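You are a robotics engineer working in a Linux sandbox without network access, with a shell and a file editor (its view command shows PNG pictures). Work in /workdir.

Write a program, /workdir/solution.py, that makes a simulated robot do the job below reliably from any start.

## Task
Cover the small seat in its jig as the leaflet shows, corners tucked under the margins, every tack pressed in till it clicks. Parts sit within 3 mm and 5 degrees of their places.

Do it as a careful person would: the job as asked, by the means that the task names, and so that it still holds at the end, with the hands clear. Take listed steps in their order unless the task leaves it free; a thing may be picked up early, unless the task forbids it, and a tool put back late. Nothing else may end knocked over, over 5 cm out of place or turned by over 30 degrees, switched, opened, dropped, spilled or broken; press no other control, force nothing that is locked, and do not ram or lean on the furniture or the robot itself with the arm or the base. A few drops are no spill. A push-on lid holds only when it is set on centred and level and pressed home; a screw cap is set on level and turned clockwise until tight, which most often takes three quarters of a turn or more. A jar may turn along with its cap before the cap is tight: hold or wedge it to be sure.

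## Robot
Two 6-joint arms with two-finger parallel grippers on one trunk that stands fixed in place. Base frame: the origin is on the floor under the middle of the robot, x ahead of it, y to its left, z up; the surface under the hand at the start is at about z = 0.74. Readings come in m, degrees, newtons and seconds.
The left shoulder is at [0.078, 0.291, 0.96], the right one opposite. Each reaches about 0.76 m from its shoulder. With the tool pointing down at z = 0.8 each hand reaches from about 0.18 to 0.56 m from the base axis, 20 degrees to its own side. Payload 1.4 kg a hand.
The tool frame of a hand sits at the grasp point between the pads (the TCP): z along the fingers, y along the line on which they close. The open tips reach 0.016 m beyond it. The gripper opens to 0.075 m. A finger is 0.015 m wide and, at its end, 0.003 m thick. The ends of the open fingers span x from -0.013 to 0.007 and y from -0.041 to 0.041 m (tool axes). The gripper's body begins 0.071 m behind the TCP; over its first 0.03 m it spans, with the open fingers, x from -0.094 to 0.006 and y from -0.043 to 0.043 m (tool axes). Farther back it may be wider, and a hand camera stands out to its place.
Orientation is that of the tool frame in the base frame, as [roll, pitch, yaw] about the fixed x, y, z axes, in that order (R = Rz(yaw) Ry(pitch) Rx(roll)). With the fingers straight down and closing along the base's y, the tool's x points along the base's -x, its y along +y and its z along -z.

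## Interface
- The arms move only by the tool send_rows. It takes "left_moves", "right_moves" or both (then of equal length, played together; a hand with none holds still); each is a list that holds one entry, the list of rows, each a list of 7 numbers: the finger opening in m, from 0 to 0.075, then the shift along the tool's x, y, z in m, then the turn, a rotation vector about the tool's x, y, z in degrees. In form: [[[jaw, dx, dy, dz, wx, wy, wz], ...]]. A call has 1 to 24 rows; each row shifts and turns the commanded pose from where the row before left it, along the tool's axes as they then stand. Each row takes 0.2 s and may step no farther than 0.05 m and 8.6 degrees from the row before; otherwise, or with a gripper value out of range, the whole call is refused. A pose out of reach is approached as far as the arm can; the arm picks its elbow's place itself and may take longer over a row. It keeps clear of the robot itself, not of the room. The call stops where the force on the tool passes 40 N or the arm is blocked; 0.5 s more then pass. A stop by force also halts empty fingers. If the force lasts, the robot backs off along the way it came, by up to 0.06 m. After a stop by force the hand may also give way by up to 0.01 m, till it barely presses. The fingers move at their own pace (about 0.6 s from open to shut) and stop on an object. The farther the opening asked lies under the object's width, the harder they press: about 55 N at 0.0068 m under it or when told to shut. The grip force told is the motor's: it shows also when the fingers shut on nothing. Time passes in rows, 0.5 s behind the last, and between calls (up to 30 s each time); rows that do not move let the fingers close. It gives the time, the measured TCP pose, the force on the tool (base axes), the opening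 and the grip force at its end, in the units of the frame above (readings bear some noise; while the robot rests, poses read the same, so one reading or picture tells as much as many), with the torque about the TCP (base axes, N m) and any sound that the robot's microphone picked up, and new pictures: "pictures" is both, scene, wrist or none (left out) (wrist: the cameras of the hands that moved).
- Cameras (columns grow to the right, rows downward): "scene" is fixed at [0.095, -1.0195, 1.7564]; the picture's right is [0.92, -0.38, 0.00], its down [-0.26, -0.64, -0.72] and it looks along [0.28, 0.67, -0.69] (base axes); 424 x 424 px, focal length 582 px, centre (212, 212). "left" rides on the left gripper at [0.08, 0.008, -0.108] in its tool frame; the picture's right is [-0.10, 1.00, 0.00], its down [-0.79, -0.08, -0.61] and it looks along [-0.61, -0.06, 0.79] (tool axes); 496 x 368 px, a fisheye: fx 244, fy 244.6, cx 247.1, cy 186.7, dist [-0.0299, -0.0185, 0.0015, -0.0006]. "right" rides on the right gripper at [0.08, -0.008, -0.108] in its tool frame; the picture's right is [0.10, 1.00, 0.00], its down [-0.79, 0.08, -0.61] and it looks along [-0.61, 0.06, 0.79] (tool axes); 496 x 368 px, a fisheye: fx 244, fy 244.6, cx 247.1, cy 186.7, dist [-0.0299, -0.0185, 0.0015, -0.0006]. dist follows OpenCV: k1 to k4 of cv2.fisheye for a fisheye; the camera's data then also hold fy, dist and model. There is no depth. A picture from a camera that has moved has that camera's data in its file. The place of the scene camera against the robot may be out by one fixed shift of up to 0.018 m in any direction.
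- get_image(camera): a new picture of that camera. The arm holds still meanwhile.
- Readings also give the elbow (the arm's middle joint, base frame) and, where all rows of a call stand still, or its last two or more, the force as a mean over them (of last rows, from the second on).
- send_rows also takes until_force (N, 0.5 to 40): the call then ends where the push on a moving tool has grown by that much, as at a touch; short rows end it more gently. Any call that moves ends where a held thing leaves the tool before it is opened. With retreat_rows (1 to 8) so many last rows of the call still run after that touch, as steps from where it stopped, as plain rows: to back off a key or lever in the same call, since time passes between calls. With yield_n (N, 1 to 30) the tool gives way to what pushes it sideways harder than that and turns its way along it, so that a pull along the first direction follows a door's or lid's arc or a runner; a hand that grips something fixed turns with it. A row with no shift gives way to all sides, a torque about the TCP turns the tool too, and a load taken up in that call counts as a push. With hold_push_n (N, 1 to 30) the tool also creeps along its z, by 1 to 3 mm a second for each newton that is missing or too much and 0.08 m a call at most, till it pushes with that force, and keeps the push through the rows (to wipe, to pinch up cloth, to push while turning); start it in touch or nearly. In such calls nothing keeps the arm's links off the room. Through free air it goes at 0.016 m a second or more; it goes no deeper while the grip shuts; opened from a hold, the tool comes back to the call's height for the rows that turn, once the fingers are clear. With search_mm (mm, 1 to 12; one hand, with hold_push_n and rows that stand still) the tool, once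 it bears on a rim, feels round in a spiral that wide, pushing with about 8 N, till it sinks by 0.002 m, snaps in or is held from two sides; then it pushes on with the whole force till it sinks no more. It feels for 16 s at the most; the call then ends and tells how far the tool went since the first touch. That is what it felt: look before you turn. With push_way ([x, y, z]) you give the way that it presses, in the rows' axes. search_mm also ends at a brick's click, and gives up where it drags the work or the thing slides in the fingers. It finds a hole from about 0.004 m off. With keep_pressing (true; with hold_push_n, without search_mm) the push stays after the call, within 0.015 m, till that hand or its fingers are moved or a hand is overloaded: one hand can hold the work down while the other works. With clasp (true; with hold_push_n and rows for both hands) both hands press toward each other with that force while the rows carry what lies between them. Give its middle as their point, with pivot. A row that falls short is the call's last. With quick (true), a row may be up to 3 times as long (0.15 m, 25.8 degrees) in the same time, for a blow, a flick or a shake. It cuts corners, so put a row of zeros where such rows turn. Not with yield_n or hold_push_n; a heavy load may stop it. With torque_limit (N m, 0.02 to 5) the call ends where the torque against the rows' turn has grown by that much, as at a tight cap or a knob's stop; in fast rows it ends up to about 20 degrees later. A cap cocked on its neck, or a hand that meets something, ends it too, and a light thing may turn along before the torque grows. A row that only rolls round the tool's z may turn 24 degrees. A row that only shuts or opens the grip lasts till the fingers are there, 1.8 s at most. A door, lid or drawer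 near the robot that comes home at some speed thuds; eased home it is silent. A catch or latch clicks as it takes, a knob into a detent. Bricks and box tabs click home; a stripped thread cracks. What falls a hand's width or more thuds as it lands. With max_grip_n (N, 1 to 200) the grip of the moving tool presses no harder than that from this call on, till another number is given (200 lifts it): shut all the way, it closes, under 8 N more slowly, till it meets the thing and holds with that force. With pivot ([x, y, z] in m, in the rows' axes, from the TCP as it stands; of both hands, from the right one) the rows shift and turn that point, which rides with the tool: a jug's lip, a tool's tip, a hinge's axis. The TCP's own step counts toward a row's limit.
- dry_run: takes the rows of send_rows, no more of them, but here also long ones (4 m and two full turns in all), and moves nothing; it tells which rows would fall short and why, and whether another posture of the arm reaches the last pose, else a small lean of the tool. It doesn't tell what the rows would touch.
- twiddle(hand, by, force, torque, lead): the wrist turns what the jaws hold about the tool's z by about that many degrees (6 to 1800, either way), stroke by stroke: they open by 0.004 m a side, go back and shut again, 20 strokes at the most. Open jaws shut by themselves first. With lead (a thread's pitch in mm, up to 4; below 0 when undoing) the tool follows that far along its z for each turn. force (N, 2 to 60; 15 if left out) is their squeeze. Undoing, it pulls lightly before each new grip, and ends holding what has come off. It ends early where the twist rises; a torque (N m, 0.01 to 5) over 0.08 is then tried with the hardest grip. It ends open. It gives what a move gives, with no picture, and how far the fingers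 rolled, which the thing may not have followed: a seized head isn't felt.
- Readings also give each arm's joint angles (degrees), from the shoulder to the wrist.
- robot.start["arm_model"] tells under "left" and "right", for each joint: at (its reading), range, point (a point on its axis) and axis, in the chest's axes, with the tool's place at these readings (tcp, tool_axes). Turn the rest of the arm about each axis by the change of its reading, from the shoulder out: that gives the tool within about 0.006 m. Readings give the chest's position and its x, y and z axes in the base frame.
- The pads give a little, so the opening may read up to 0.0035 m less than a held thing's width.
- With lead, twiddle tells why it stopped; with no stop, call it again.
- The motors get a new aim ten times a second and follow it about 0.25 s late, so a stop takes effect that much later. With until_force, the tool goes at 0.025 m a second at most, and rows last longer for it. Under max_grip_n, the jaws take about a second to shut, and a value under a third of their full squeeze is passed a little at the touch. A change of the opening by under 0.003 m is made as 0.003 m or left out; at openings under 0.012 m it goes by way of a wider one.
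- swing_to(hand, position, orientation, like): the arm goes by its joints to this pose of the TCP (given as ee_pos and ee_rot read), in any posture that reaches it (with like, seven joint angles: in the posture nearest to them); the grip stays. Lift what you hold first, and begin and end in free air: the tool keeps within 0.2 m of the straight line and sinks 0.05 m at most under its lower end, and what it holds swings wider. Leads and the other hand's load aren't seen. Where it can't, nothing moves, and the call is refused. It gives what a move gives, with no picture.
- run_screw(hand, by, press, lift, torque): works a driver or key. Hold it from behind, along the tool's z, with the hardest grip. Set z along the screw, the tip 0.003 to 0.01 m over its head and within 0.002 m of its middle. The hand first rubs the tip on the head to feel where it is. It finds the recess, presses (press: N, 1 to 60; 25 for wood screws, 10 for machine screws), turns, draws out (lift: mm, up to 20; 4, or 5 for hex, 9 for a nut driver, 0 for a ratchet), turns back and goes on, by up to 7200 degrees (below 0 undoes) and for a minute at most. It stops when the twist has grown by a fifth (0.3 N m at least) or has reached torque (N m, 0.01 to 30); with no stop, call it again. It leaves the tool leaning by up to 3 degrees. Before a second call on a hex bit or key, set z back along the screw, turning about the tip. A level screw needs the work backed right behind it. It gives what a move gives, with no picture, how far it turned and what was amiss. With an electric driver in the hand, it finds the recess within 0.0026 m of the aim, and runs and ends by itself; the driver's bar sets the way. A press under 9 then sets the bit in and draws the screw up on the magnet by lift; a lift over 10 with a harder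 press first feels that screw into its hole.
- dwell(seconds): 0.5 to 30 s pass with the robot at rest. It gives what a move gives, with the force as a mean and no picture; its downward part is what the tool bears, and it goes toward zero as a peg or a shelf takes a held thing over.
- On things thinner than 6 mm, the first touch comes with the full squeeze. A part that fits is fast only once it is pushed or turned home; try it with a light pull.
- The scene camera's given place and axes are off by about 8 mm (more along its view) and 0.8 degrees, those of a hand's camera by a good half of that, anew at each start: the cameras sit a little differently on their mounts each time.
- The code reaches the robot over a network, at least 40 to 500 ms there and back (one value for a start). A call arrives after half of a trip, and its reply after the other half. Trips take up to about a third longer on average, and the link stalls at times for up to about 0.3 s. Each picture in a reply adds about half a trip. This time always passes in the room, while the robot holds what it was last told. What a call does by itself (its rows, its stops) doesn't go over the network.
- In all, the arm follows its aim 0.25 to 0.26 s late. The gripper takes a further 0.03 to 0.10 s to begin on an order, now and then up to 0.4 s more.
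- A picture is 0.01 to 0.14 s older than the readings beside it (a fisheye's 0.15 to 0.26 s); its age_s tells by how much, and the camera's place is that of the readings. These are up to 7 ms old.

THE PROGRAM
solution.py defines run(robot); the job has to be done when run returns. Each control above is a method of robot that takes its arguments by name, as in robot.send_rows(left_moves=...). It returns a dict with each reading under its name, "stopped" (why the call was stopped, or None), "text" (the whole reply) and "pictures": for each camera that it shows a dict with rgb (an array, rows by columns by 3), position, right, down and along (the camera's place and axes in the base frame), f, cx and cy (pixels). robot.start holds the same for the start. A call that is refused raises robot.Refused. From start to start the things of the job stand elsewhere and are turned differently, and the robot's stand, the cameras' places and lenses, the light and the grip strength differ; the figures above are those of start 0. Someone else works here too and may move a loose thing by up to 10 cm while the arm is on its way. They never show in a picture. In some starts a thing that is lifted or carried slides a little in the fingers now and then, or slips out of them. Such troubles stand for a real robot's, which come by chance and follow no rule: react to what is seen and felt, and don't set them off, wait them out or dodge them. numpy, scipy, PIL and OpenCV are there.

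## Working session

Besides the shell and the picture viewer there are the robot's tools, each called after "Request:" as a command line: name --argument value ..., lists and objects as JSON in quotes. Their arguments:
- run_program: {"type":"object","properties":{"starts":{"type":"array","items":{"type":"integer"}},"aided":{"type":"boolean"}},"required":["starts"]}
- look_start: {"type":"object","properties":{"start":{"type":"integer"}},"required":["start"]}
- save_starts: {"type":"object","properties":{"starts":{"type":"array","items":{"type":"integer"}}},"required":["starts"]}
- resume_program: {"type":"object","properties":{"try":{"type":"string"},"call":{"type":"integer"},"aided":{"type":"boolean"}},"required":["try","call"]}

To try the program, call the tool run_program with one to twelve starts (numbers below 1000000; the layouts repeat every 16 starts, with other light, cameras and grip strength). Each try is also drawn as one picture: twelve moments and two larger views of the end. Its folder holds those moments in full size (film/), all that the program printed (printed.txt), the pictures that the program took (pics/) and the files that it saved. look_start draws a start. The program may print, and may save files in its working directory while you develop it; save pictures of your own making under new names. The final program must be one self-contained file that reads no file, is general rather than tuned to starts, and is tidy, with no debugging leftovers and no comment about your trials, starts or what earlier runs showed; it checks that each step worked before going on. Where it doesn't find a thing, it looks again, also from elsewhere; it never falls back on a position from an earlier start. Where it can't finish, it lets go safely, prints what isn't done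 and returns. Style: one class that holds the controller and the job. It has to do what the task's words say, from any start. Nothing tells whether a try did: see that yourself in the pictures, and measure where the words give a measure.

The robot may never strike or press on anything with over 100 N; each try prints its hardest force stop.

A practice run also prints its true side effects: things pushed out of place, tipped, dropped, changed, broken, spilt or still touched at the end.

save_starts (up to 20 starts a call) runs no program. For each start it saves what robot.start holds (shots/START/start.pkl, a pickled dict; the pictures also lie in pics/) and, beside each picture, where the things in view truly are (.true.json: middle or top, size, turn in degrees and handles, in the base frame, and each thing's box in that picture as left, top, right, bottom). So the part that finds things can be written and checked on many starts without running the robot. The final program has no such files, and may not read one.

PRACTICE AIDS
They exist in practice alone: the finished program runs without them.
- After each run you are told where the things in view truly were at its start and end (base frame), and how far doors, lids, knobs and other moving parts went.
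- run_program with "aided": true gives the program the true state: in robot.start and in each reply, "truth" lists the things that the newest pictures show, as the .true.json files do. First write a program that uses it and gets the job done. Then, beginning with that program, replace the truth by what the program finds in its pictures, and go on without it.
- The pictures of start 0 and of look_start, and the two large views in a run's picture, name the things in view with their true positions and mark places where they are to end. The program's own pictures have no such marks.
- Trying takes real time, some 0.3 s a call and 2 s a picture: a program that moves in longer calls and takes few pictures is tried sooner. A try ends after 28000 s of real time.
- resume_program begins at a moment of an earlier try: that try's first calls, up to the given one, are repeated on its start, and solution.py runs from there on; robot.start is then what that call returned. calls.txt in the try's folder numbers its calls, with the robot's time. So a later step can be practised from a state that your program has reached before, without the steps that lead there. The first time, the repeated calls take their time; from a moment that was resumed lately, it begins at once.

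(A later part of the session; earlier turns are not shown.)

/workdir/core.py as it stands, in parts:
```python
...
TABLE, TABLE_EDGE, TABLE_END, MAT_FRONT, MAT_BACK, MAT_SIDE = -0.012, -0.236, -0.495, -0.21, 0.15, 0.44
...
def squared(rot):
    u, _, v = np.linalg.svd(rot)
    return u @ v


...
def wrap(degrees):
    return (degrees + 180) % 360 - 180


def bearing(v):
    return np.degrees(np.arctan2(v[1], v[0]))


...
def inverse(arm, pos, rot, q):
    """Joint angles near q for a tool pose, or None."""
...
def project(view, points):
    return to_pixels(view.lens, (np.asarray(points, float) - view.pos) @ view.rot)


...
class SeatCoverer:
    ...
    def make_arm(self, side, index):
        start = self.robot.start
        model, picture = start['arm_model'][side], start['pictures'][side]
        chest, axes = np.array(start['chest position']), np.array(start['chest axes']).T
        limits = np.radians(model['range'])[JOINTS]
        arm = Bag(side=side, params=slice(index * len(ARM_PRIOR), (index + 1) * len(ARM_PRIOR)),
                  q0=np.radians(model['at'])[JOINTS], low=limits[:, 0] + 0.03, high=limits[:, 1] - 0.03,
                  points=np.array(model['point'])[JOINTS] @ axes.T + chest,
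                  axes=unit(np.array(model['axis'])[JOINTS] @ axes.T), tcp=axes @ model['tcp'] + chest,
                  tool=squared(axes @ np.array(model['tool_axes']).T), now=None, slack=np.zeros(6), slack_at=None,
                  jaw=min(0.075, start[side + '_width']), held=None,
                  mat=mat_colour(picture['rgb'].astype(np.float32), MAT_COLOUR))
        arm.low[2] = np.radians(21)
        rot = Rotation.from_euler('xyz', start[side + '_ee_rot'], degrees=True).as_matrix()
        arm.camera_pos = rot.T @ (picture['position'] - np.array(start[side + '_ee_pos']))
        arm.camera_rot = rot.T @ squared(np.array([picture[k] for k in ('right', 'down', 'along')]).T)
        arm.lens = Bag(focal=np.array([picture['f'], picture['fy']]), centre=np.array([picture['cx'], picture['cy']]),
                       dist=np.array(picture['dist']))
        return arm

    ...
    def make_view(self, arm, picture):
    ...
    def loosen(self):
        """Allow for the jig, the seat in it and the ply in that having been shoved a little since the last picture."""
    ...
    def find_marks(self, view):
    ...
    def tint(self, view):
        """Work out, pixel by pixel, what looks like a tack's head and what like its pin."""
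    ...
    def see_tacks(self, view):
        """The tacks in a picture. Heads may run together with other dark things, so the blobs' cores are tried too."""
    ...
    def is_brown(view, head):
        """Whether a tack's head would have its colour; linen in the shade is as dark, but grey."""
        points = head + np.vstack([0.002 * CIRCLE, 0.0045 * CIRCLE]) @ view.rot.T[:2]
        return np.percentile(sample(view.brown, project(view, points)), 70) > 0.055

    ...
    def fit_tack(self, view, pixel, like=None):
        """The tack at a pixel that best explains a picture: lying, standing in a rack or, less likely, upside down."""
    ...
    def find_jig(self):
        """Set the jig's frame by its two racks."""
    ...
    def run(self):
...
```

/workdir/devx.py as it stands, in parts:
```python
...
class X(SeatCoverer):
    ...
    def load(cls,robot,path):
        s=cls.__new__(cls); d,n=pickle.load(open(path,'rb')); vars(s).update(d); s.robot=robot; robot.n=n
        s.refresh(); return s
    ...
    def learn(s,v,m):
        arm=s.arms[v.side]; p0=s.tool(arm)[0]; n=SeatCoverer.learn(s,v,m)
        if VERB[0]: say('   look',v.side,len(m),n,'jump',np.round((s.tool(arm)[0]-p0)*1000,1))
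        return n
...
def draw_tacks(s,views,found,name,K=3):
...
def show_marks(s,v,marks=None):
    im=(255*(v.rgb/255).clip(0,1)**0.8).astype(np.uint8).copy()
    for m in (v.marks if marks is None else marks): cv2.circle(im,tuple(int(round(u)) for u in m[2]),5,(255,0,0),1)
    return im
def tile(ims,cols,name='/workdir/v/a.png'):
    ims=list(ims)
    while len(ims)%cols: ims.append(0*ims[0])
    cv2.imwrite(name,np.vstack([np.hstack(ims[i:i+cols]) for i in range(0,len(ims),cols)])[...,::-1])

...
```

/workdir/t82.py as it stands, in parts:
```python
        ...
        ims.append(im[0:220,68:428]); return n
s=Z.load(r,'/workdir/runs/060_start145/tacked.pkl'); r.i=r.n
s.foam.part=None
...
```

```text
truly, at the end (base frame, m): firm foam slab middle [0.46, -0.03, 0.771], turned -90.0 degrees; drilled seat ply middle [0.46, -0.03, 0.79], turned -89.0 degrees; press tack middle [0.535, 0.031, 0.798], turned 129.0 degrees; press tack middle [0.536, -0.029, 0.798], turned 163.0 degrees; press tack middle [0.429, 0.071, 0.798], turned 175.0 degrees; press tack middle [0.489, 0.072, 0.798], turned 126.0 degrees; press tack middle [0.383, 0.03, 0.798], turned 138.0 degrees; press tack middle [0.491, -0.13, 0.798], turned 174.0 degrees; press tack middle [0.384, -0.03, 0.798], turned -164.0 degrees; press tack middle [0.431, -0.131, 0.798], turned 180.0 degrees; press tack middle [0.536, -0.089, 0.798], turned -145.0 degrees; press tack middle [0.384, -0.09, 0.798], turned -120.0 degrees; yellow air stapler magazine slide middle [0.315, 0.868, 0.762], slid to 0.0 (shut 0.0, open 0.11)
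truly, parts that move: front right linen corner turns from -60 (shut) to 93 (open) degrees: -35.1 at the start, -35.8 to 91 on the way, 90.7 at the end; front left linen corner turns from -60 (shut) to 93 (open) degrees: -35.1 at the start, -35.9 to 90.9 on the way, 90.7 at the end; right linen margin turns from -60 (shut) to 93 (open) degrees: -35.1 at the start, -35.5 to 91.6 on the way, 91.2 at the end; left linen margin turns from -60 (shut) to 93 (open) degrees: -35.1 at the start, -36 to 92 on the way, 91.2 at the end; back right linen corner turns from -60 (shut) to 93 (open) degrees: -35.1 at the start, -35.1 to 91.5 on the way, 90.7 at the end; front linen margin turns from -60 (shut) to 93 (open) degrees: -35.1 at the start, -36.5 to 92.2 on the way, 91.2 at the end; yellow air stapler magazine slide slides from 0 (shut) to 110 (open) mm: 0 at the start, 0 to 0 on the way, 0 at the end; back left linen corner turns from -60 (shut) to 93 (open) degrees: -35.1 at the start, -35.8 to 91.5 on the way, 90.4 at the end
the left arm fell short of its place; going on
The seat is covered, and all ten tacks have clicked.

start 215: the program ran to its end; ended at 1782 s after 669 calls; force stops 2, the hardest at 40 N; side effects: none; picture: runs/062_start215/film.png
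truly, at the start (base frame, m): firm foam slab middle [0.485, 0.225, 0.775], turned -90.0 degrees; drilled seat ply middle [0.485, -0.385, 0.765], turned -90.0 degrees; press tack middle [0.356, 0.146, 0.76], turned -36.0 degrees; press tack middle [0.265, 0.057, 0.76], turned 25.0 degrees; press tack middle [0.266, 0.226, 0.76], turned 48.0 degrees; press tack middle [0.273, 0.17, 0.76], turned 120.0 degrees; press tack middle [0.34, 0.34, 0.76], turned 131.0 degrees; press tack middle [0.344, -0.267, 0.76], turned 158.0 degrees; press tack middle [0.242, -0.425, 0.748], turned 121.0 degrees; press tack middle [0.306, -0.059, 0.76], turned -79.0 degrees; press tack middle [0.271, -0.177, 0.76], turned -7.0 degrees; press tack middle [0.343, -0.358, 0.76], turned -152.0 degrees; front linen margin middle [0.354, -0.08, 0.812], turned to -35.1 degrees (shut -60.0, open 93.0); front left linen corner middle [0.368, 0.037, 0.811], turned to -35.1 degrees (shut -60.0, open 93.0); front right linen corner middle [0.368, -0.197, 0.811], turned to -35.1 degrees (shut -60.0, open 93.0); covering jig middle [0.43, -0.08, 0.753], turned -90.0 degrees
truly, at the end (base frame, m): firm foam slab middle [0.46, -0.078, 0.771], turned -89.0 degrees; drilled seat ply middle [0.459, -0.079, 0.79], turned -89.0 degrees; press tack middle [0.535, -0.018, 0.798], turned 120.0 degrees; press tack middle [0.488, 0.022, 0.798], turned 174.0 degrees; press tack middle [0.383, -0.02, 0.798], turned 165.0 degrees; press tack middle [0.428, 0.022, 0.798], turned 177.0 degrees; press tack middle [0.383, -0.08, 0.798], turned 158.0 degrees; press tack middle [0.43, -0.18, 0.798], turned 170.0 degrees; press tack middle [0.384, -0.14, 0.798], turned -162.0 degrees; press tack middle [0.49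, -0.18, 0.797], turned 169.0 degrees; press tack middle [0.536, -0.138, 0.798], turned -134.0 degrees; press tack middle [0.535, -0.078, 0.798], turned 179.0 degrees; yellow air stapler magazine slide middle [0.314, 0.818, 0.762], slid to 0.0 (shut 0.0, open 0.11); front right linen corner middle [0.387, -0.176, 0.796], turned to 90.7 degrees (shut -60.0, open 93.0); yellow air stapler hose coupler middle [0.206, 0.882, 0.762], turned -82.0 degrees; right linen margin middle [0.46, -0.183, 0.798], turned to 91.2 degrees (shut -60.0, open 93.0)
truly, parts that move: front linen margin turns from -60 (shut) to 93 (open) degrees: -35.1 at the start, -35.5 to 92 on the way, 91 at the end; front left linen corner turns from -60 (shut) to 93 (open) degrees: -35.1 at the start, -35.4 to 91.2 on the way, 90.7 at the end; front right linen corner turns from -60 (shut) to 93 (open) degrees: -35.1 at the start, -35.6 to 92.8 on the way, 90.7 at the end; left linen margin turns from -60 (shut) to 93 (open) degrees: -35.1 at the start, -35.5 to 91.7 on the way, 91.2 at the end; right linen margin turns from -60 (shut) to 93 (open) degrees: -35.1 at the start, -35.8 to 91.4 on the way, 91.2 at the end; back left linen corner turns from -60 (shut) to 93 (open) degrees: -35.1 at the start, -35.3 to 91.2 on the way, 90.7 at the end; yellow air stapler magazine slide slides from 0 (shut) to 110 (open) mm: 0 at the start, 0 to 0 on the way, 0 at the end; yellow air stapler trigger turns from 0 (shut) to 14 (open) degrees: -0 at the start, -0 to -0 on the way, -0 at the end
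neither hand can get at a tack; going on
The seat is covered, and all ten tacks have clicked.

start 216: the program ran to its end; ended at 1689 s after 679 calls; force stops 2, the hardest at 40 N; side effects: none; picture: runs/062_start216/film.png
truly, at the start (base frame, m): firm foam slab middle [0.485, 0.225, 0.775], turned -90.0 degrees; drilled seat ply middle [0.485, -0.385, 0.765], turned -90.0 degrees; press tack middle [0.3, -0.02, 0.76], turned -91.0 degrees; press tack middle [0.247, -0.011, 0.76], turned -99.0 degrees; press tack middle [0.273, 0.33, 0.76], turned -32.0 degrees; press tack middle [0.355, 0.133, 0.76], turned -70.0 degrees; press tack middle [0.357, 0.266, 0.76], turned -89.0 degrees; press tack middle [0.257, -0.136, 0.76], turned 37.0 degrees; press tack middle [0.279, -0.495, 0.76], turned 51.0 degrees; press tack middle [0.346, -0.433, 0.76], turned 52.0 degrees; press tack middle [0.344, -0.472, 0.76], turned 69.0 degrees; press tack middle [0.35, -0.344, 0.76], turned 46.0 degrees; front linen margin middle [0.353, -0.08, 0.812], turned to -35.1 degrees (shut -60.0, open 93.0); front right linen corner middle [0.368, -0.197, 0.811], turned to -35.1 degrees (shut -60.0, open 93.0); front left linen corner middle [0.368, 0.037, 0.811], turned to -35.1 degrees (shut -60.0, open 93.0); right linen margin middle [0.46, -0.211, 0.812], turned to -35.1 degrees (shut -60.0, open 93.0)
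truly, at the end (base frame, m): firm foam slab middle [0.461, -0.079, 0.771], turned -90.0 degrees; drilled seat ply middle [0.46, -0.079, 0.79], turned -90.0 degrees; press tack middle [0.49, -0.181, 0.798], turned -172.0 degrees; press tack middle [0.384, -0.079, 0.798], turned -137.0 degrees; press tack middle [0.385, -0.019, 0.798], turned -17.0 degrees; press tack middle [0.491, 0.021, 0.798], turned 158.0 degrees; press tack middle [0.431, 0.022, 0.798], turned 135.0 degrees; press tack middle [0.536, -0.14, 0.798], turned -170.0 degrees; press tack middle [0.537, -0.02, 0.798], turned -139.0 degrees; press tack middle [0.536, -0.08, 0.798], turned -127.0 degrees; press tack middle [0.384, -0.139, 0.798], turned -172.0 degrees; press tack middle [0.43, -0.18, 0.798], turned -172.0 degrees; yellow air stapler magazine slide middle [0.315, 0.818, 0.762], slid to 0.0 (shut 0.0, open 0.11); front right linen corner middle [0.389, -0.177, 0.796], turned to 90.7 degrees (shut -60.0, open 93.0); yellow air stapler hose coupler middle [0.206, 0.882, 0.762], turned -82.0 degrees; right linen margin middle [0.461, -0.184, 0.798], turned to 91.2 degrees (shut -60.0, open 93.0)
truly, parts that move: front linen margin turns from -60 (shut) to 93 (open) degrees: -35.1 at the start, -35.5 to 92.2 on the way, 91.2 at the end; front right linen corner turns from -60 (shut) to 93 (open) degrees: -35.1 at the start, -35.7 to 93 on the way, 90.7 at the end; front left linen corner turns from -60 (shut) to 93 (open) degrees: -35.1 at the start, -35.3 to 91.1 on the way, 90.7 at the end; right linen margin turns from -60 (shut) to 93 (open) degrees: -35.1 at the start, -35.8 to 92.2 on the way, 91.2 at the end; left linen margin turns from -60 (shut) to 93 (open) degrees: -35.1 at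 the start, -35.5 to 91.6 on the way, 91.2 at the end; back left linen corner turns from -60 (shut) to 93 (open) degrees: -35.1 at the start, -35.3 to 91.5 on the way, 90.7 at the end; yellow air stapler magazine slide slides from 0 (shut) to 110 (open) mm: 0 at the start, 0 to 0 on the way, 0 at the end; yellow air stapler trigger turns from 0 (shut) to 14 (open) degrees: -0 at the start, -0 to -0 on the way, -0 at the end
a tack isn't where it was; going on
The seat is covered, and all ten tacks have clicked.

start 217: the program ran to its end; ended at 1824 s after 738 calls; force stops 3, the hardest at 40 N; side effects: none; picture: runs/062_start217/film.png
truly, at the start (base frame, m): firm foam slab middle [0.535, 0.275, 0.775], turned -90.0 degrees; drilled seat ply middle [0.535, -0.335, 0.765], turned -90.0 degrees; press tack middle [0.389, 0.266, 0.76], turned 4.0 degrees; press tack middle [0.41, 0.369, 0.76], turned -98.0 degrees; press tack middle [0.288, 0.15, 0.748], turned -106.0 degrees; press tack middle [0.319, 0.368, 0.76], turned -61.0 degrees; press tack middle [0.326, 0.296, 0.76], turned -40.0 degrees; press tack middle [0.362, -0.172, 0.76], turned 14.0 degrees; press tack middle [0.311, -0.074, 0.76], turned -44.0 degrees; press tack middle [0.296, -0.282, 0.76], turned 87.0 degrees; press tack middle [0.301, -0.323, 0.76], turned 53.0 degrees; press tack middle [0.287, -0.45, 0.748], turned -99.0 degrees; front linen margin middle [0.404, -0.03, 0.812], turned to -35.1 degrees (shut -60.0, open 93.0); front left linen corner middle [0.418, 0.087, 0.811], turned to -35.1 degrees (shut -60.0, open 93.0); front right linen corner middle [0.418, -0.147, 0.811], turned to -35.1 degrees (shut -60.0, open 93.0); left linen margin middle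 [0.51, 0.101, 0.812], turned to -35.1 degrees (shut -60.0, open 93.0)
truly, at the end (base frame, m): firm foam slab middle [0.511, -0.029, 0.771], turned -90.0 degrees; drilled seat ply middle [0.51, -0.03, 0.79], turned -90.0 degrees; press tack middle [0.585, 0.03, 0.798], turned 144.0 degrees; press tack middle [0.479, 0.071, 0.798], turned 160.0 degrees; press tack middle [0.539, 0.071, 0.798], turned 164.0 degrees; press tack middle [0.434, -0.03, 0.798], turned 53.0 degrees; press tack middle [0.433, 0.03, 0.798], turned 136.0 degrees; press tack middle [0.586, -0.09, 0.798], turned -157.0 degrees; press tack middle [0.54, -0.131, 0.798], turned -152.0 degrees; press tack middle [0.48, -0.131, 0.798], turned 30.0 degrees; press tack middle [0.586, -0.03, 0.798], turned -162.0 degrees; press tack middle [0.434, -0.09, 0.798], turned -124.0 degrees
truly, parts that move: front linen margin turns from -60 (shut) to 93 (open) degrees: -35.1 at the start, -37.1 to 92.6 on the way, 91.2 at the end; front left linen corner turns from -60 (shut) to 93 (open) degrees: -35.1 at the start, -35.8 to 91.3 on the way, 90.7 at the end; front right linen corner turns from -60 (shut) to 93 (open) degrees: -35.1 at the start, -35.6 to 91.1 on the way, 90.7 at the end; left linen margin turns from -60 (shut) to 93 (open) degrees: -35.1 at the start, -38 to 91.8 on the way, 91.2 at the end; back left linen corner turns from -60 (shut) to 93 (open) degrees: -35.1 at the start, -35.3 to 93 on the way, 90.7 at the end; yellow air stapler magazine slide slides from 0 (shut) to 110 (open) mm: 0 at the start, 0 to 0 on the way, 0 at the end; right linen margin turns from -60 (shut) to 93 (open) degrees: -35.1 at the start, -35.5 to 91.4 on the way, 91.2 at the end; back right linen corner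 turns from -60 (shut) to 93 (open) degrees: -35.1 at the start, -35.4 to 92.4 on the way, 90.7 at the end
the ply has left the fingers; looking again
a place is out of the left arm's reach; going on
a place is out of the left arm's reach; going on
a place is out of the left arm's reach; going on
stopped in row 7 (left hand): the held thing left the tool; going on
a tack isn't where it was; going on
a tack isn't where it was; going on
The seat is covered, and all ten tacks have clicked.

start 221: the program ran to its end; ended at 2371 s after 912 calls; force stops 3, the hardest at 40 N; side effects: none; picture: runs/062_start221/film.png
truly, at the start (base frame, m): firm foam slab middle [0.585, 0.275, 0.775], turned -90.0 degrees; drilled seat ply middle [0.585, -0.335, 0.765], turned -90.0 degrees; press tack middle [0.409, 0.028, 0.76], turned 159.0 degrees; press tack middle [0.467, 0.282, 0.76], turned 145.0 degrees; press tack middle [0.421, 0.435, 0.748], turned 75.0 degrees; press tack middle [0.358, 0.176, 0.76], turned -89.0 degrees; press tack middle [0.444, 0.226, 0.76], turned 97.0 degrees; press tack middle [0.453, -0.399, 0.76], turned 176.0 degrees; press tack middle [0.385, -0.387, 0.76], turned -62.0 degrees; press tack middle [0.458, -0.35, 0.76], turned 173.0 degrees; press tack middle [0.373, -0.353, 0.76], turned 66.0 degrees; press tack middle [0.368, -0.301, 0.76], turned 77.0 degrees; front left linen corner middle [0.468, 0.087, 0.811], turned to -35.1 degrees (shut -60.0, open 93.0); front linen margin middle [0.454, -0.03, 0.812], turned to -35.1 degrees (shut -60.0, open 93.0); left linen margin middle [0.56, 0.101, 0.812], turned to -35.1 degrees (shut -60.0, open 93.0); front right linen corner middle [0.468, -0.147, 0.811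], turned to -35.1 degrees (shut -60.0, open 93.0)
truly, at the end (base frame, m): firm foam slab middle [0.559, -0.03, 0.771], turned -89.0 degrees; drilled seat ply middle [0.56, -0.031, 0.79], turned -89.0 degrees; press tack middle [0.485, -0.093, 0.798], turned -87.0 degrees; press tack middle [0.528, 0.069, 0.798], turned 179.0 degrees; press tack middle [0.483, 0.027, 0.798], turned 161.0 degrees; press tack middle [0.588, 0.071, 0.798], turned 132.0 degrees; press tack middle [0.634, 0.031, 0.798], turned -140.0 degrees; press tack middle [0.636, -0.029, 0.798], turned -142.0 degrees; press tack middle [0.592, -0.131, 0.798], turned -102.0 degrees; press tack middle [0.637, -0.089, 0.798], turned -150.0 degrees; press tack middle [0.532, -0.132, 0.798], turned -145.0 degrees; press tack middle [0.484, -0.033, 0.798], turned 10.0 degrees
truly, parts that move: front left linen corner turns from -60 (shut) to 93 (open) degrees: -35.1 at the start, -35.3 to 91 on the way, 90.5 at the end; front linen margin turns from -60 (shut) to 93 (open) degrees: -35.1 at the start, -36.3 to 92.1 on the way, 90.9 at the end; left linen margin turns from -60 (shut) to 93 (open) degrees: -35.1 at the start, -35.7 to 91.6 on the way, 91 at the end; front right linen corner turns from -60 (shut) to 93 (open) degrees: -35.1 at the start, -35.5 to 91.8 on the way, 90.7 at the end; right linen margin turns from -60 (shut) to 93 (open) degrees: -35.1 at the start, -44.8 to 92.4 on the way, 91.2 at the end; yellow air stapler magazine slide slides from 0 (shut) to 110 (open) mm: 0 at the start, 0 to 0 on the way, 0 at the end; back right linen corner turns from -60 (shut) to 93 (open) degrees: -35.1 at the start, -36.5 to 91.8 on the way, 90.7 at the end; back left linen corner turns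 from -60 (shut) to 93 (open) degrees: -35.1 at the start, -36.9 to 91 on the way, 90.7 at the end
the foam has left the fingers; looking again
the left arm fell short of its place; trying again
a tack doesn't go into its eyelet; going on
the fingers don't get hold of a tack; going on
the fingers don't get hold of a tack; going on
the fingers don't get hold of a tack; going on
the fingers don't get hold of a tack; going on
a tack doesn't go into its eyelet; going on
The seat is covered, and all ten tacks have clicked.

start 222: the program ran to its end; ended at 1607 s after 667 calls; force stops 1, the hardest at 40 N; side effects: none; picture: runs/062_start222/film.png
truly, at the start (base frame, m): firm foam slab middle [0.485, 0.325, 0.775], turned -90.0 degrees; drilled seat ply middle [0.485, -0.285, 0.765], turned -90.0 degrees; press tack middle [0.235, 0.408, 0.748], turned -126.0 degrees; press tack middle [0.301, 0.188, 0.76], turned 25.0 degrees; press tack middle [0.258, 0.161, 0.76], turned -115.0 degrees; press tack middle [0.272, 0.244, 0.76], turned 56.0 degrees; press tack middle [0.294, 0.362, 0.76], turned 170.0 degrees; press tack middle [0.232, -0.104, 0.748], turned 86.0 degrees; press tack middle [0.233, -0.006, 0.748], turned -110.0 degrees; press tack middle [0.282, -0.12, 0.76], turned -53.0 degrees; press tack middle [0.27, -0.271, 0.76], turned 78.0 degrees; press tack middle [0.349, -0.168, 0.76], turned 81.0 degrees; front linen margin middle [0.354, 0.02, 0.812], turned to -35.1 degrees (shut -60.0, open 93.0); front right linen corner middle [0.368, -0.097, 0.811], turned to -35.1 degrees (shut -60.0, open 93.0); front left linen corner middle [0.368, 0.137, 0.811], turned to -35.1 degrees (shut -60.0, open 93.0); covering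 jig middle [0.43, 0.02, 0.753], turned -90.0 degrees
truly, at the end (base frame, m): firm foam slab middle [0.46, 0.02, 0.771], turned -90.0 degrees; drilled seat ply middle [0.46, 0.021, 0.79], turned -90.0 degrees; press tack middle [0.383, 0.08, 0.798], turned 155.0 degrees; press tack middle [0.535, 0.081, 0.798], turned 158.0 degrees; press tack middle [0.384, 0.02, 0.798], turned 66.0 degrees; press tack middle [0.429, 0.121, 0.798], turned 163.0 degrees; press tack middle [0.536, 0.021, 0.798], turned 126.0 degrees; press tack middle [0.49, -0.08, 0.798], turned -125.0 degrees; press tack middle [0.489, 0.122, 0.798], turned -59.0 degrees; press tack middle [0.536, -0.039, 0.798], turned -142.0 degrees; press tack middle [0.384, -0.04, 0.798], turned -131.0 degrees; press tack middle [0.43, -0.081, 0.798], turned -142.0 degrees
truly, parts that move: front linen margin turns from -60 (shut) to 93 (open) degrees: -35.1 at the start, -49 to 92.3 on the way, 91.2 at the end; front right linen corner turns from -60 (shut) to 93 (open) degrees: -35.1 at the start, -35.6 to 91 on the way, 90.7 at the end; front left linen corner turns from -60 (shut) to 93 (open) degrees: -35.1 at the start, -35.5 to 90.7 on the way, 90.7 at the end; left linen margin turns from -60 (shut) to 93 (open) degrees: -35.1 at the start, -35.6 to 91.4 on the way, 91.2 at the end; back left linen corner turns from -60 (shut) to 93 (open) degrees: -35.1 at the start, -36 to 92.6 on the way, 90.7 at the end; right linen margin turns from -60 (shut) to 93 (open) degrees: -35.1 at the start, -35.6 to 91.5 on the way, 91.2 at the end; back right linen corner turns from -60 (shut) to 93 (open) degrees: -35.1 at the start, -35.9 to 92.2 on the way, 90.7 at the end; back linen margin turns from -60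 (shut) to 93 (open) degrees: -35.1 at the start, -36.3 to 92.3 on the way, 91.2 at the end
a tack isn't where it was; going on
The seat is covered, and all ten tacks have clicked.
```

```bash
cd /workdir && cat > t84.py <<'E'
import sys,glob,os,json,cv2,numpy as np
sys.path.insert(0,'/workdir')
from core import *
d=sys.argv[1]; p=np.array(eval(sys.argv[2])); maxd=float(sys.argv[3]); r=int(sys.argv[4]) if len(sys.argv)>4 else 45
ims=[]
for f in sorted(glob.glob(f'runs/{d}/pics/*.json'),key=lambda f:int(os.path.basename(f).split('_')[0])):
    if 'scene' in f: continue
    j=json.load(open(f))
    v=Bag(pos=np.array(j['position']),rot=np.array([j[k] for k in ('right','down','along')]).T,lens=Bag(focal=np.array([j['f'],j['fy']]),centre=np.array([j['cx'],j['cy']]),dist=np.array(j['dist'])))
    px=project(v,p); D=np.linalg.norm(p-v.pos)
    if D<maxd and 20<px[0]<476 and 10<px[1]<290:
        im=cv2.getRectSubPix(cv2.imread(f[:-5]+'.png'),(2*r,2*r),tuple(map(float,px))); im=cv2.resize((255*(im/255)**0.8).astype(np.uint8),(200,200),interpolation=cv2.INTER_CUBIC)
        cv2.putText(im,os.path.basename(f)[:-5]+' %d'%(D*1000),(2,14),0,0.5,(0,255,255),1); ims.append(im)
print(len(ims)); ims=ims[-35:]
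while len(ims)%7: ims.append(0*ims[0])
cv2.imwrite('v/a.png',np.vstack([np.hstack(ims[i:i+7]) for i in range(0,len(ims),7)]))
E
python t84.py 062_start211 "[0.276,-0.405,0.748]" 0.3
```

```text
21
```

View /workdir/v/a.png

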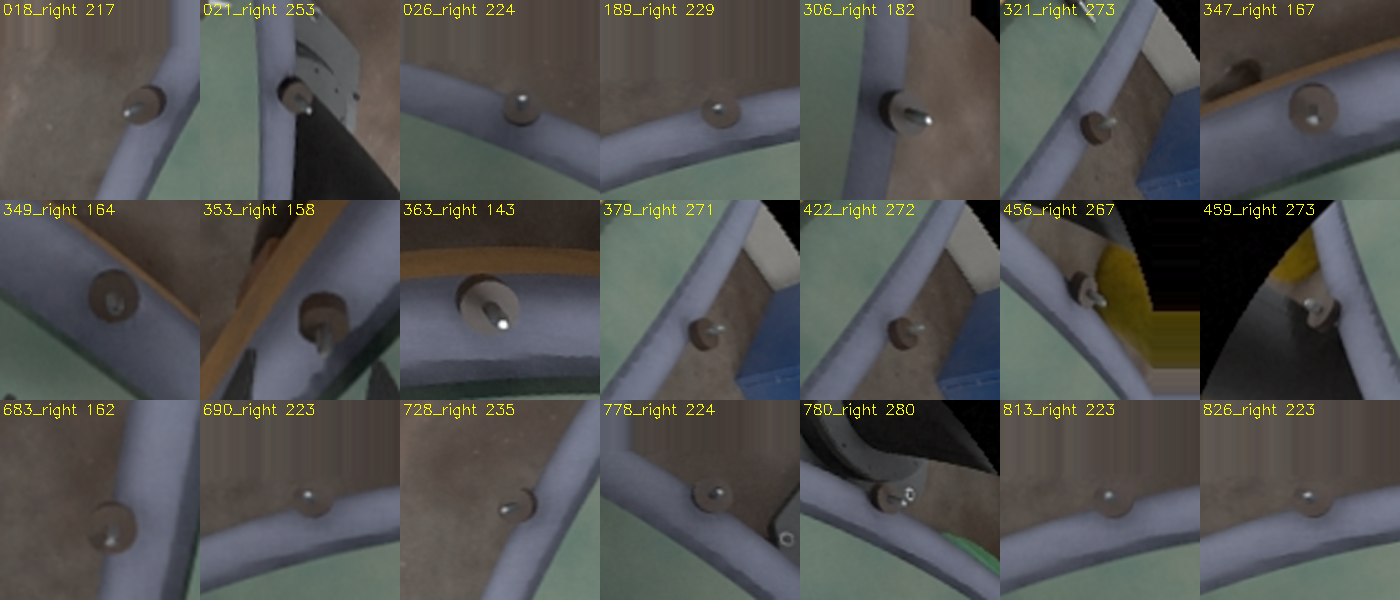

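Request:
save_starts --starts '[211,217,221,213]'

```text
shots/211: start.pkl, pics/000_scene.true.json, pics/000_right.true.json, pics/000_left.true.json
shots/217: start.pkl, pics/000_scene.true.json, pics/000_right.true.json, pics/000_left.true.json
shots/221: start.pkl, pics/000_scene.true.json, pics/000_right.true.json, pics/000_left.true.json
shots/213: start.pkl, pics/000_scene.true.json, pics/000_right.true.json, pics/000_left.true.json
```

```bash
cd /workdir && cat > devq.py <<'E'
from devx import *
import glob,json
class Q(SeatCoverer):
    "rebuilds the calibration of an unaided run from its pictures"
    def __init__(s,run):
        start=pickle.load(open(f'/workdir/shots/{run.split("start")[-1]}/start.pkl','rb'))
        s.files=[f[:-5] for f in sorted(glob.glob(f'/workdir/runs/{run}/pics/*.json'),key=lambda f:int(os.path.basename(f).split('_')[0])) if '/000_' not in f]
        num=lambda f:int(os.path.basename(f).split('_')[0])
        s.files=[f for f,g in zip(s.files,s.files[1:]+['/0_']) if num(g)!=num(f)+1]
        SeatCoverer.__init__(s,Bag(start=start)); s.k=0
    def travel(s,*a,**k): pass
    def picture(s,arm=None):
        f=s.files[s.k]; s.k+=1; s.name=os.path.basename(f); arm=s.arms[s.name.split('_')[1]]
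        j=json.load(open(f+'.json')); j['rgb']=cv2.imread(f+'.png')[...,::-1].copy()
        rot=squared(np.array([j[k] for k in ('right','down','along')]).T)@arm.camera_rot.T; pos=np.array(j['position'])-rot@arm.camera_pos
        wrist=pos-0.2*rot[:,2]-0.044*rot[:,0]-arm.points[0]; sign=np.sign(arm.axes[0,2])
        q=np.clip([sign*np.radians(bearing(wrist)),0.6,1.4,0.9,1.57,-sign*np.radians(wrap(bearing([rot[1,1],-rot[0,1]])-bearing(wrist)))],arm.low,arm.high)
        wide=Bag(**{**vars(arm),'low':arm.low-0.3,'high':arm.high+0.3})
        q=inverse(wide,pos,rot,q)
        if q is None: return None
        arm.now=Bag(q=q,lag=np.zeros(6),pos=pos,rot=rot); arm.width=0.06; s.active=arm
        return s.make_view(arm,j)
    def tip_marks(s,v): return []
    def views(s):
        s.find_jig()
        for f in s.margins: f.part=None
        while s.k<len(s.files):
            v=s.picture()
            if v is None: continue
            if s.k>30 and s.k%5==0: s.loosen()
            s.learn(v,s.find_marks(v)); v.name=s.name; yield v
E
cat > t85.py <<'E'
from devq import *
s=Q('062_start211'); V={v.name:v for v in s.views()}
pickle.dump((V,{k:v for k,v in vars(s).items() if k!='robot'}),open('q211.pkl','wb'))
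print(s.origin,len(V))
E
sleep 20; ls shots/211; python t85.py; cat > t86.py <<'E'
from devq import *
V,d=pickle.load(open('q211.pkl','rb')); s=Q.__new__(Q); vars(s).update(d)
vs=[];fs=[]
for n in (189,306,347,349,353,363,379,683,690,728,778,813,826):
    v=V.get(f'{n}_right')
    if v is None: continue
    p=np.array([-0.231,-0.274,-0.008]) if n<360 else np.array([-0.237,-0.277,-0.008])
    t=s.fit_tack(v,project(v,p)); seen=[t2 for t2 in s.see_tacks(v) if np.linalg.norm(t2.head-p)<0.02]
    print(n,len(v.marks),'fit',round(t.score,2),((t.head-p)*1000).round(1),t.axis.round(2),'seen',[(round(a.score,2),((a.head-p)*1000).round(1)) for a in seen],'brown',s.is_brown(v,t.head))
    vs.append(v); fs.append([t])
draw_tacks(s,vs,fs,'v/a.png',K=2)
E
python t86.py
```

```text
pics
start.pkl
[ 0.5067 -0.1277  0.752 ] 179
189 5 fit 0.81 [ 2.9 -0.5  4. ] [-1.   -0.03  0.  ] seen [(np.float64(0.81), array([ 2.8, -0.5,  4. ]))] brown True
306 2 fit 0.52 [0.6 0.1 4. ] [-0.99 -0.11  0.  ] seen [] brown True
347 0 fit 1.05 [ 1.6 -0.   0. ] [0. 0. 1.] seen [(np.float64(1.05), array([1.5, 0. , 0. ]))] brown True
349 4 fit 0.96 [1.9 1.  4. ] [-0.87 -0.5   0.  ] seen [(np.float64(0.98), array([1.4, 0.4, 4. ]))] brown True
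353 3 fit 1.12 [ 0.9 -0.4  4. ] [-0.95  0.31  0.  ] seen [(np.float64(1.16), array([ 0.8, -0.3,  4. ]))] brown True
363 3 fit 0.55 [ 2.5 -0.2  4. ] [-0.92  0.38  0.  ] seen [] brown True
379 0 fit 0.56 [-1.7 -5.1  0. ] [0. 0. 1.] seen [] brown True
683 3 fit 0.56 [ 0.5 -1.4  0. ] [0. 0. 1.] seen [] brown True
690 5 fit 0.36 [2.4 2.8 4. ] [-0.79 -0.61  0.  ] seen [] brown True
728 3 fit 0.34 [1.8 2.1 4. ] [-0.73 -0.68  0.  ] seen [] brown True
778 5 fit 0.39 [ 1.7 -2.9  4. ] [-0.67  0.74  0.  ] seen [] brown True
813 5 fit 0.39 [2.2 2.8 4. ] [-0.75 -0.66  0.  ] seen [] brown True
826 5 fit 0.38 [2.3 2.8 4. ] [-0.75 -0.66  0.  ] seen [] brown True
```

```bash
cd /workdir && cat > t87.py <<'E'
from devq import *
V,d=pickle.load(open('q211.pkl','rb')); s=Q.__new__(Q); vars(s).update(d)
print([k for k in V if 340<int(k.split('_')[0])<380])
ims=[]
for n in (347,349,353,363):
    v=V[f'{n}_right']; print(n,(v.tool_pos*1000).round(1),'z',v.tool_rot[:,2].round(2),'y',v.tool_rot[:,1].round(2))
    s.tint(v)
    im=show_marks(s,v); 
    for y in np.arange(-0.4,-0.15,0.004):
        u=project(v,[TABLE_EDGE,y,TABLE]); cv2.circle(im,(int(round(u[0])),int(round(u[1]))),0,(255,255,0))
    ims.append(cv2.resize(im[20:240,100:400],None,fx=2,fy=2))
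tile(ims,2)
E
python t87.py; awk '$1>=290 && $1<=325 {printf "%s:%s ",$1,$2}' runs/062_start211/calls.txt
```

```text
['341_right', '345_right', '347_right', '349_right', '353_right', '361_right', '363_right', '377_right', '379_right']
347 [-196.8 -280.4   47.4] z [-0.09  0.04 -1.  ] y [ 0.43  0.9  -0.01]
349 [-208.5 -255.1   41.8] z [-0.09 -0.04 -1.  ] y [-0.56  0.83  0.01]
353 [-235.6 -271.9   33. ] z [ 0.08 -0.23 -0.97] y [ 0.92  0.4  -0.02]
363 [-180.8 -327.5   43.2] z [ 0.23 -0.08 -0.97] y [ 0.29  0.96 -0.01]
290:726.5 291:727.8 292:734.1 293:734.9 294:737.5 295:739.0 296:740.2 297:741.1 298:744.9 299:745.7 300:750.1 301:750.9 302:758.7 303:760.4 304:761.2 305:763.8 306:766.3 307:769.3 308:771.6 309:772.6 310:773.9 311:778.0 312:778.8 313:784.7 314:785.5 315:788.1 316:790.6 317:793.1 318:796.1 319:798.0 320:799.2 321:804.7 322:807.4 323:810.4 324:811.4 325:812.9 
```

View /workdir/v/a.png

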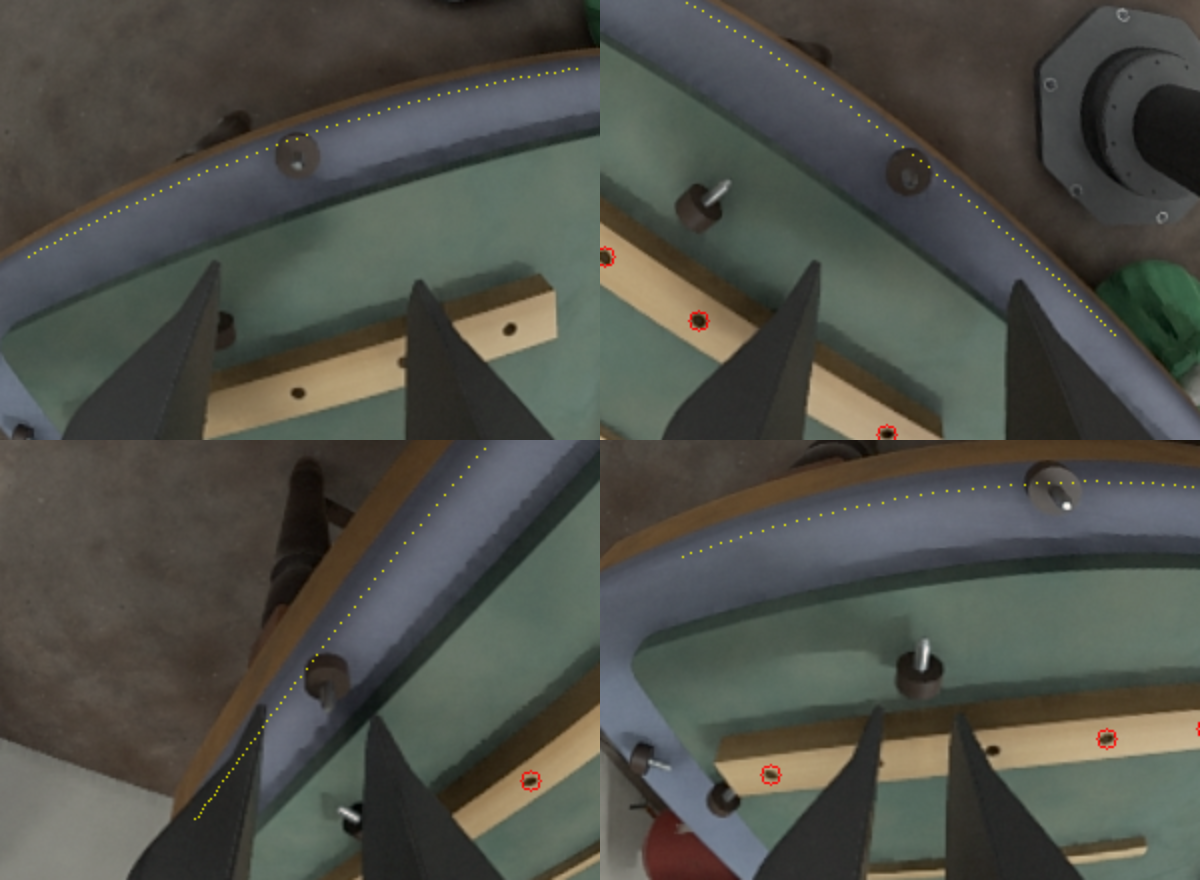

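```bash
cd /workdir && cat t73.py; ls ds | head -50; du -sh ds; grep -n "TABLE_EDGE\|TABLE_END" core.py; grep -l "ds/" *.py
```

```text
import sys,glob,time
from devx import *
s=X.__new__(X); vars(s).update(pickle.load(open('runs/057_start110/vs.pkl','rb'))[0])
res=[]
for f in sorted(glob.glob('ds/0*.pkl')):
    for d in pickle.load(open(f,'rb')):
        v=d.view; v.rgb=v.rgb.astype(np.float32)
        T=[t for t in d.truth if t['loc'][2]<0.03]
        found=s.see_tacks(v)
        for t in T:
            near=np.linalg.norm((t['loc']-d.place)[:2])<(0.04 if d.distance<0.2 else 0.12)
            if not near or not sample(v.free,project(v,t['loc'][None]))[0]: continue
            m=min(found,key=lambda k:np.linalg.norm(k.head+0.007*k.axis-t['loc']),default=None)
            e=np.linalg.norm(m.head+0.007*m.axis-t['loc']) if m else 1
            up=t['tilt']>160
            if e>0.02: kind='miss'
            elif (m.axis[2]>0.85)!=up: kind='wrongkind'
            elif e>0.005: kind='off'
            else: kind='ok'
            res.append((d.distance<0.2,up,kind,d.run,d.n,round(m.score,2) if m else 0,e))
        A=[t['loc'] for t in d.truth]
        for k in found:
            if k.head[2]<0.03 and k.head[0]<MAT_BACK and min([np.linalg.norm(k.head-a) for a in A],default=1)>0.025: res.append((d.distance<0.2,False,'phantom',d.run,d.n,round(k.score,2),0))
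from collections import Counter
print(sorted(Counter(r[:3] for r in res).items()))
print('err',np.mean([r[6] for r in res if r[0] and r[2]=='ok'])*1000)
print(Counter((r[2],r[1],r[3][:3]+r[3][9:]) for r in res if r[0] and r[2]!='ok'))
pickle.dump(res,open('ds/res_'+sys.argv[1]+'.pk','wb'))
047_start10.pkl
047_start11.pkl
047_start12.pkl
047_start13.pkl
047_start14.pkl
047_start15.pkl
047_start8.pkl
047_start9.pkl
051_start10.pkl
051_start15.pkl
051_start2.pkl
051_start3.pkl
051_start9.pkl
051_start904.pkl
051_start909.pkl
051_start913.pkl
057_start100.pkl
057_start102.pkl
057_start110.pkl
057_start112.pkl
ag_051_start10.pk
ag_051_start3.pk
ag_051_start913.pk
ag_057_start100.pk
ag_057_start102.pk
ag_057_start110.pk
ag_057_start112.pk
base.txt
res_base.pk
res_v1.pk
res_v2.pk
res_v3.pk
res_v4.pk
res_v5.pk
v1.txt
v2.txt
v3.txt
v4.txt
v5.txt
990M	ds
27:TABLE, TABLE_EDGE, TABLE_END, MAT_FRONT, MAT_BACK, MAT_SIDE = -0.012, -0.236, -0.495, -0.21, 0.15, 0.44
28:FIXTURES = [(TABLE_EDGE, 1, TABLE_END, 1, -1, TABLE), (MAT_FRONT, MAT_BACK, -MAT_SIDE, MAT_SIDE, -1, 0),
819:        view.on_table = np.minimum(places[..., 0] - TABLE_EDGE, places[..., 1] - TABLE_END) > 0.002
1660:                if side * y > TABLE_END:
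t72.py
t73.py
t74.py
t75.py
t76.py
t78.py
t79.py
```

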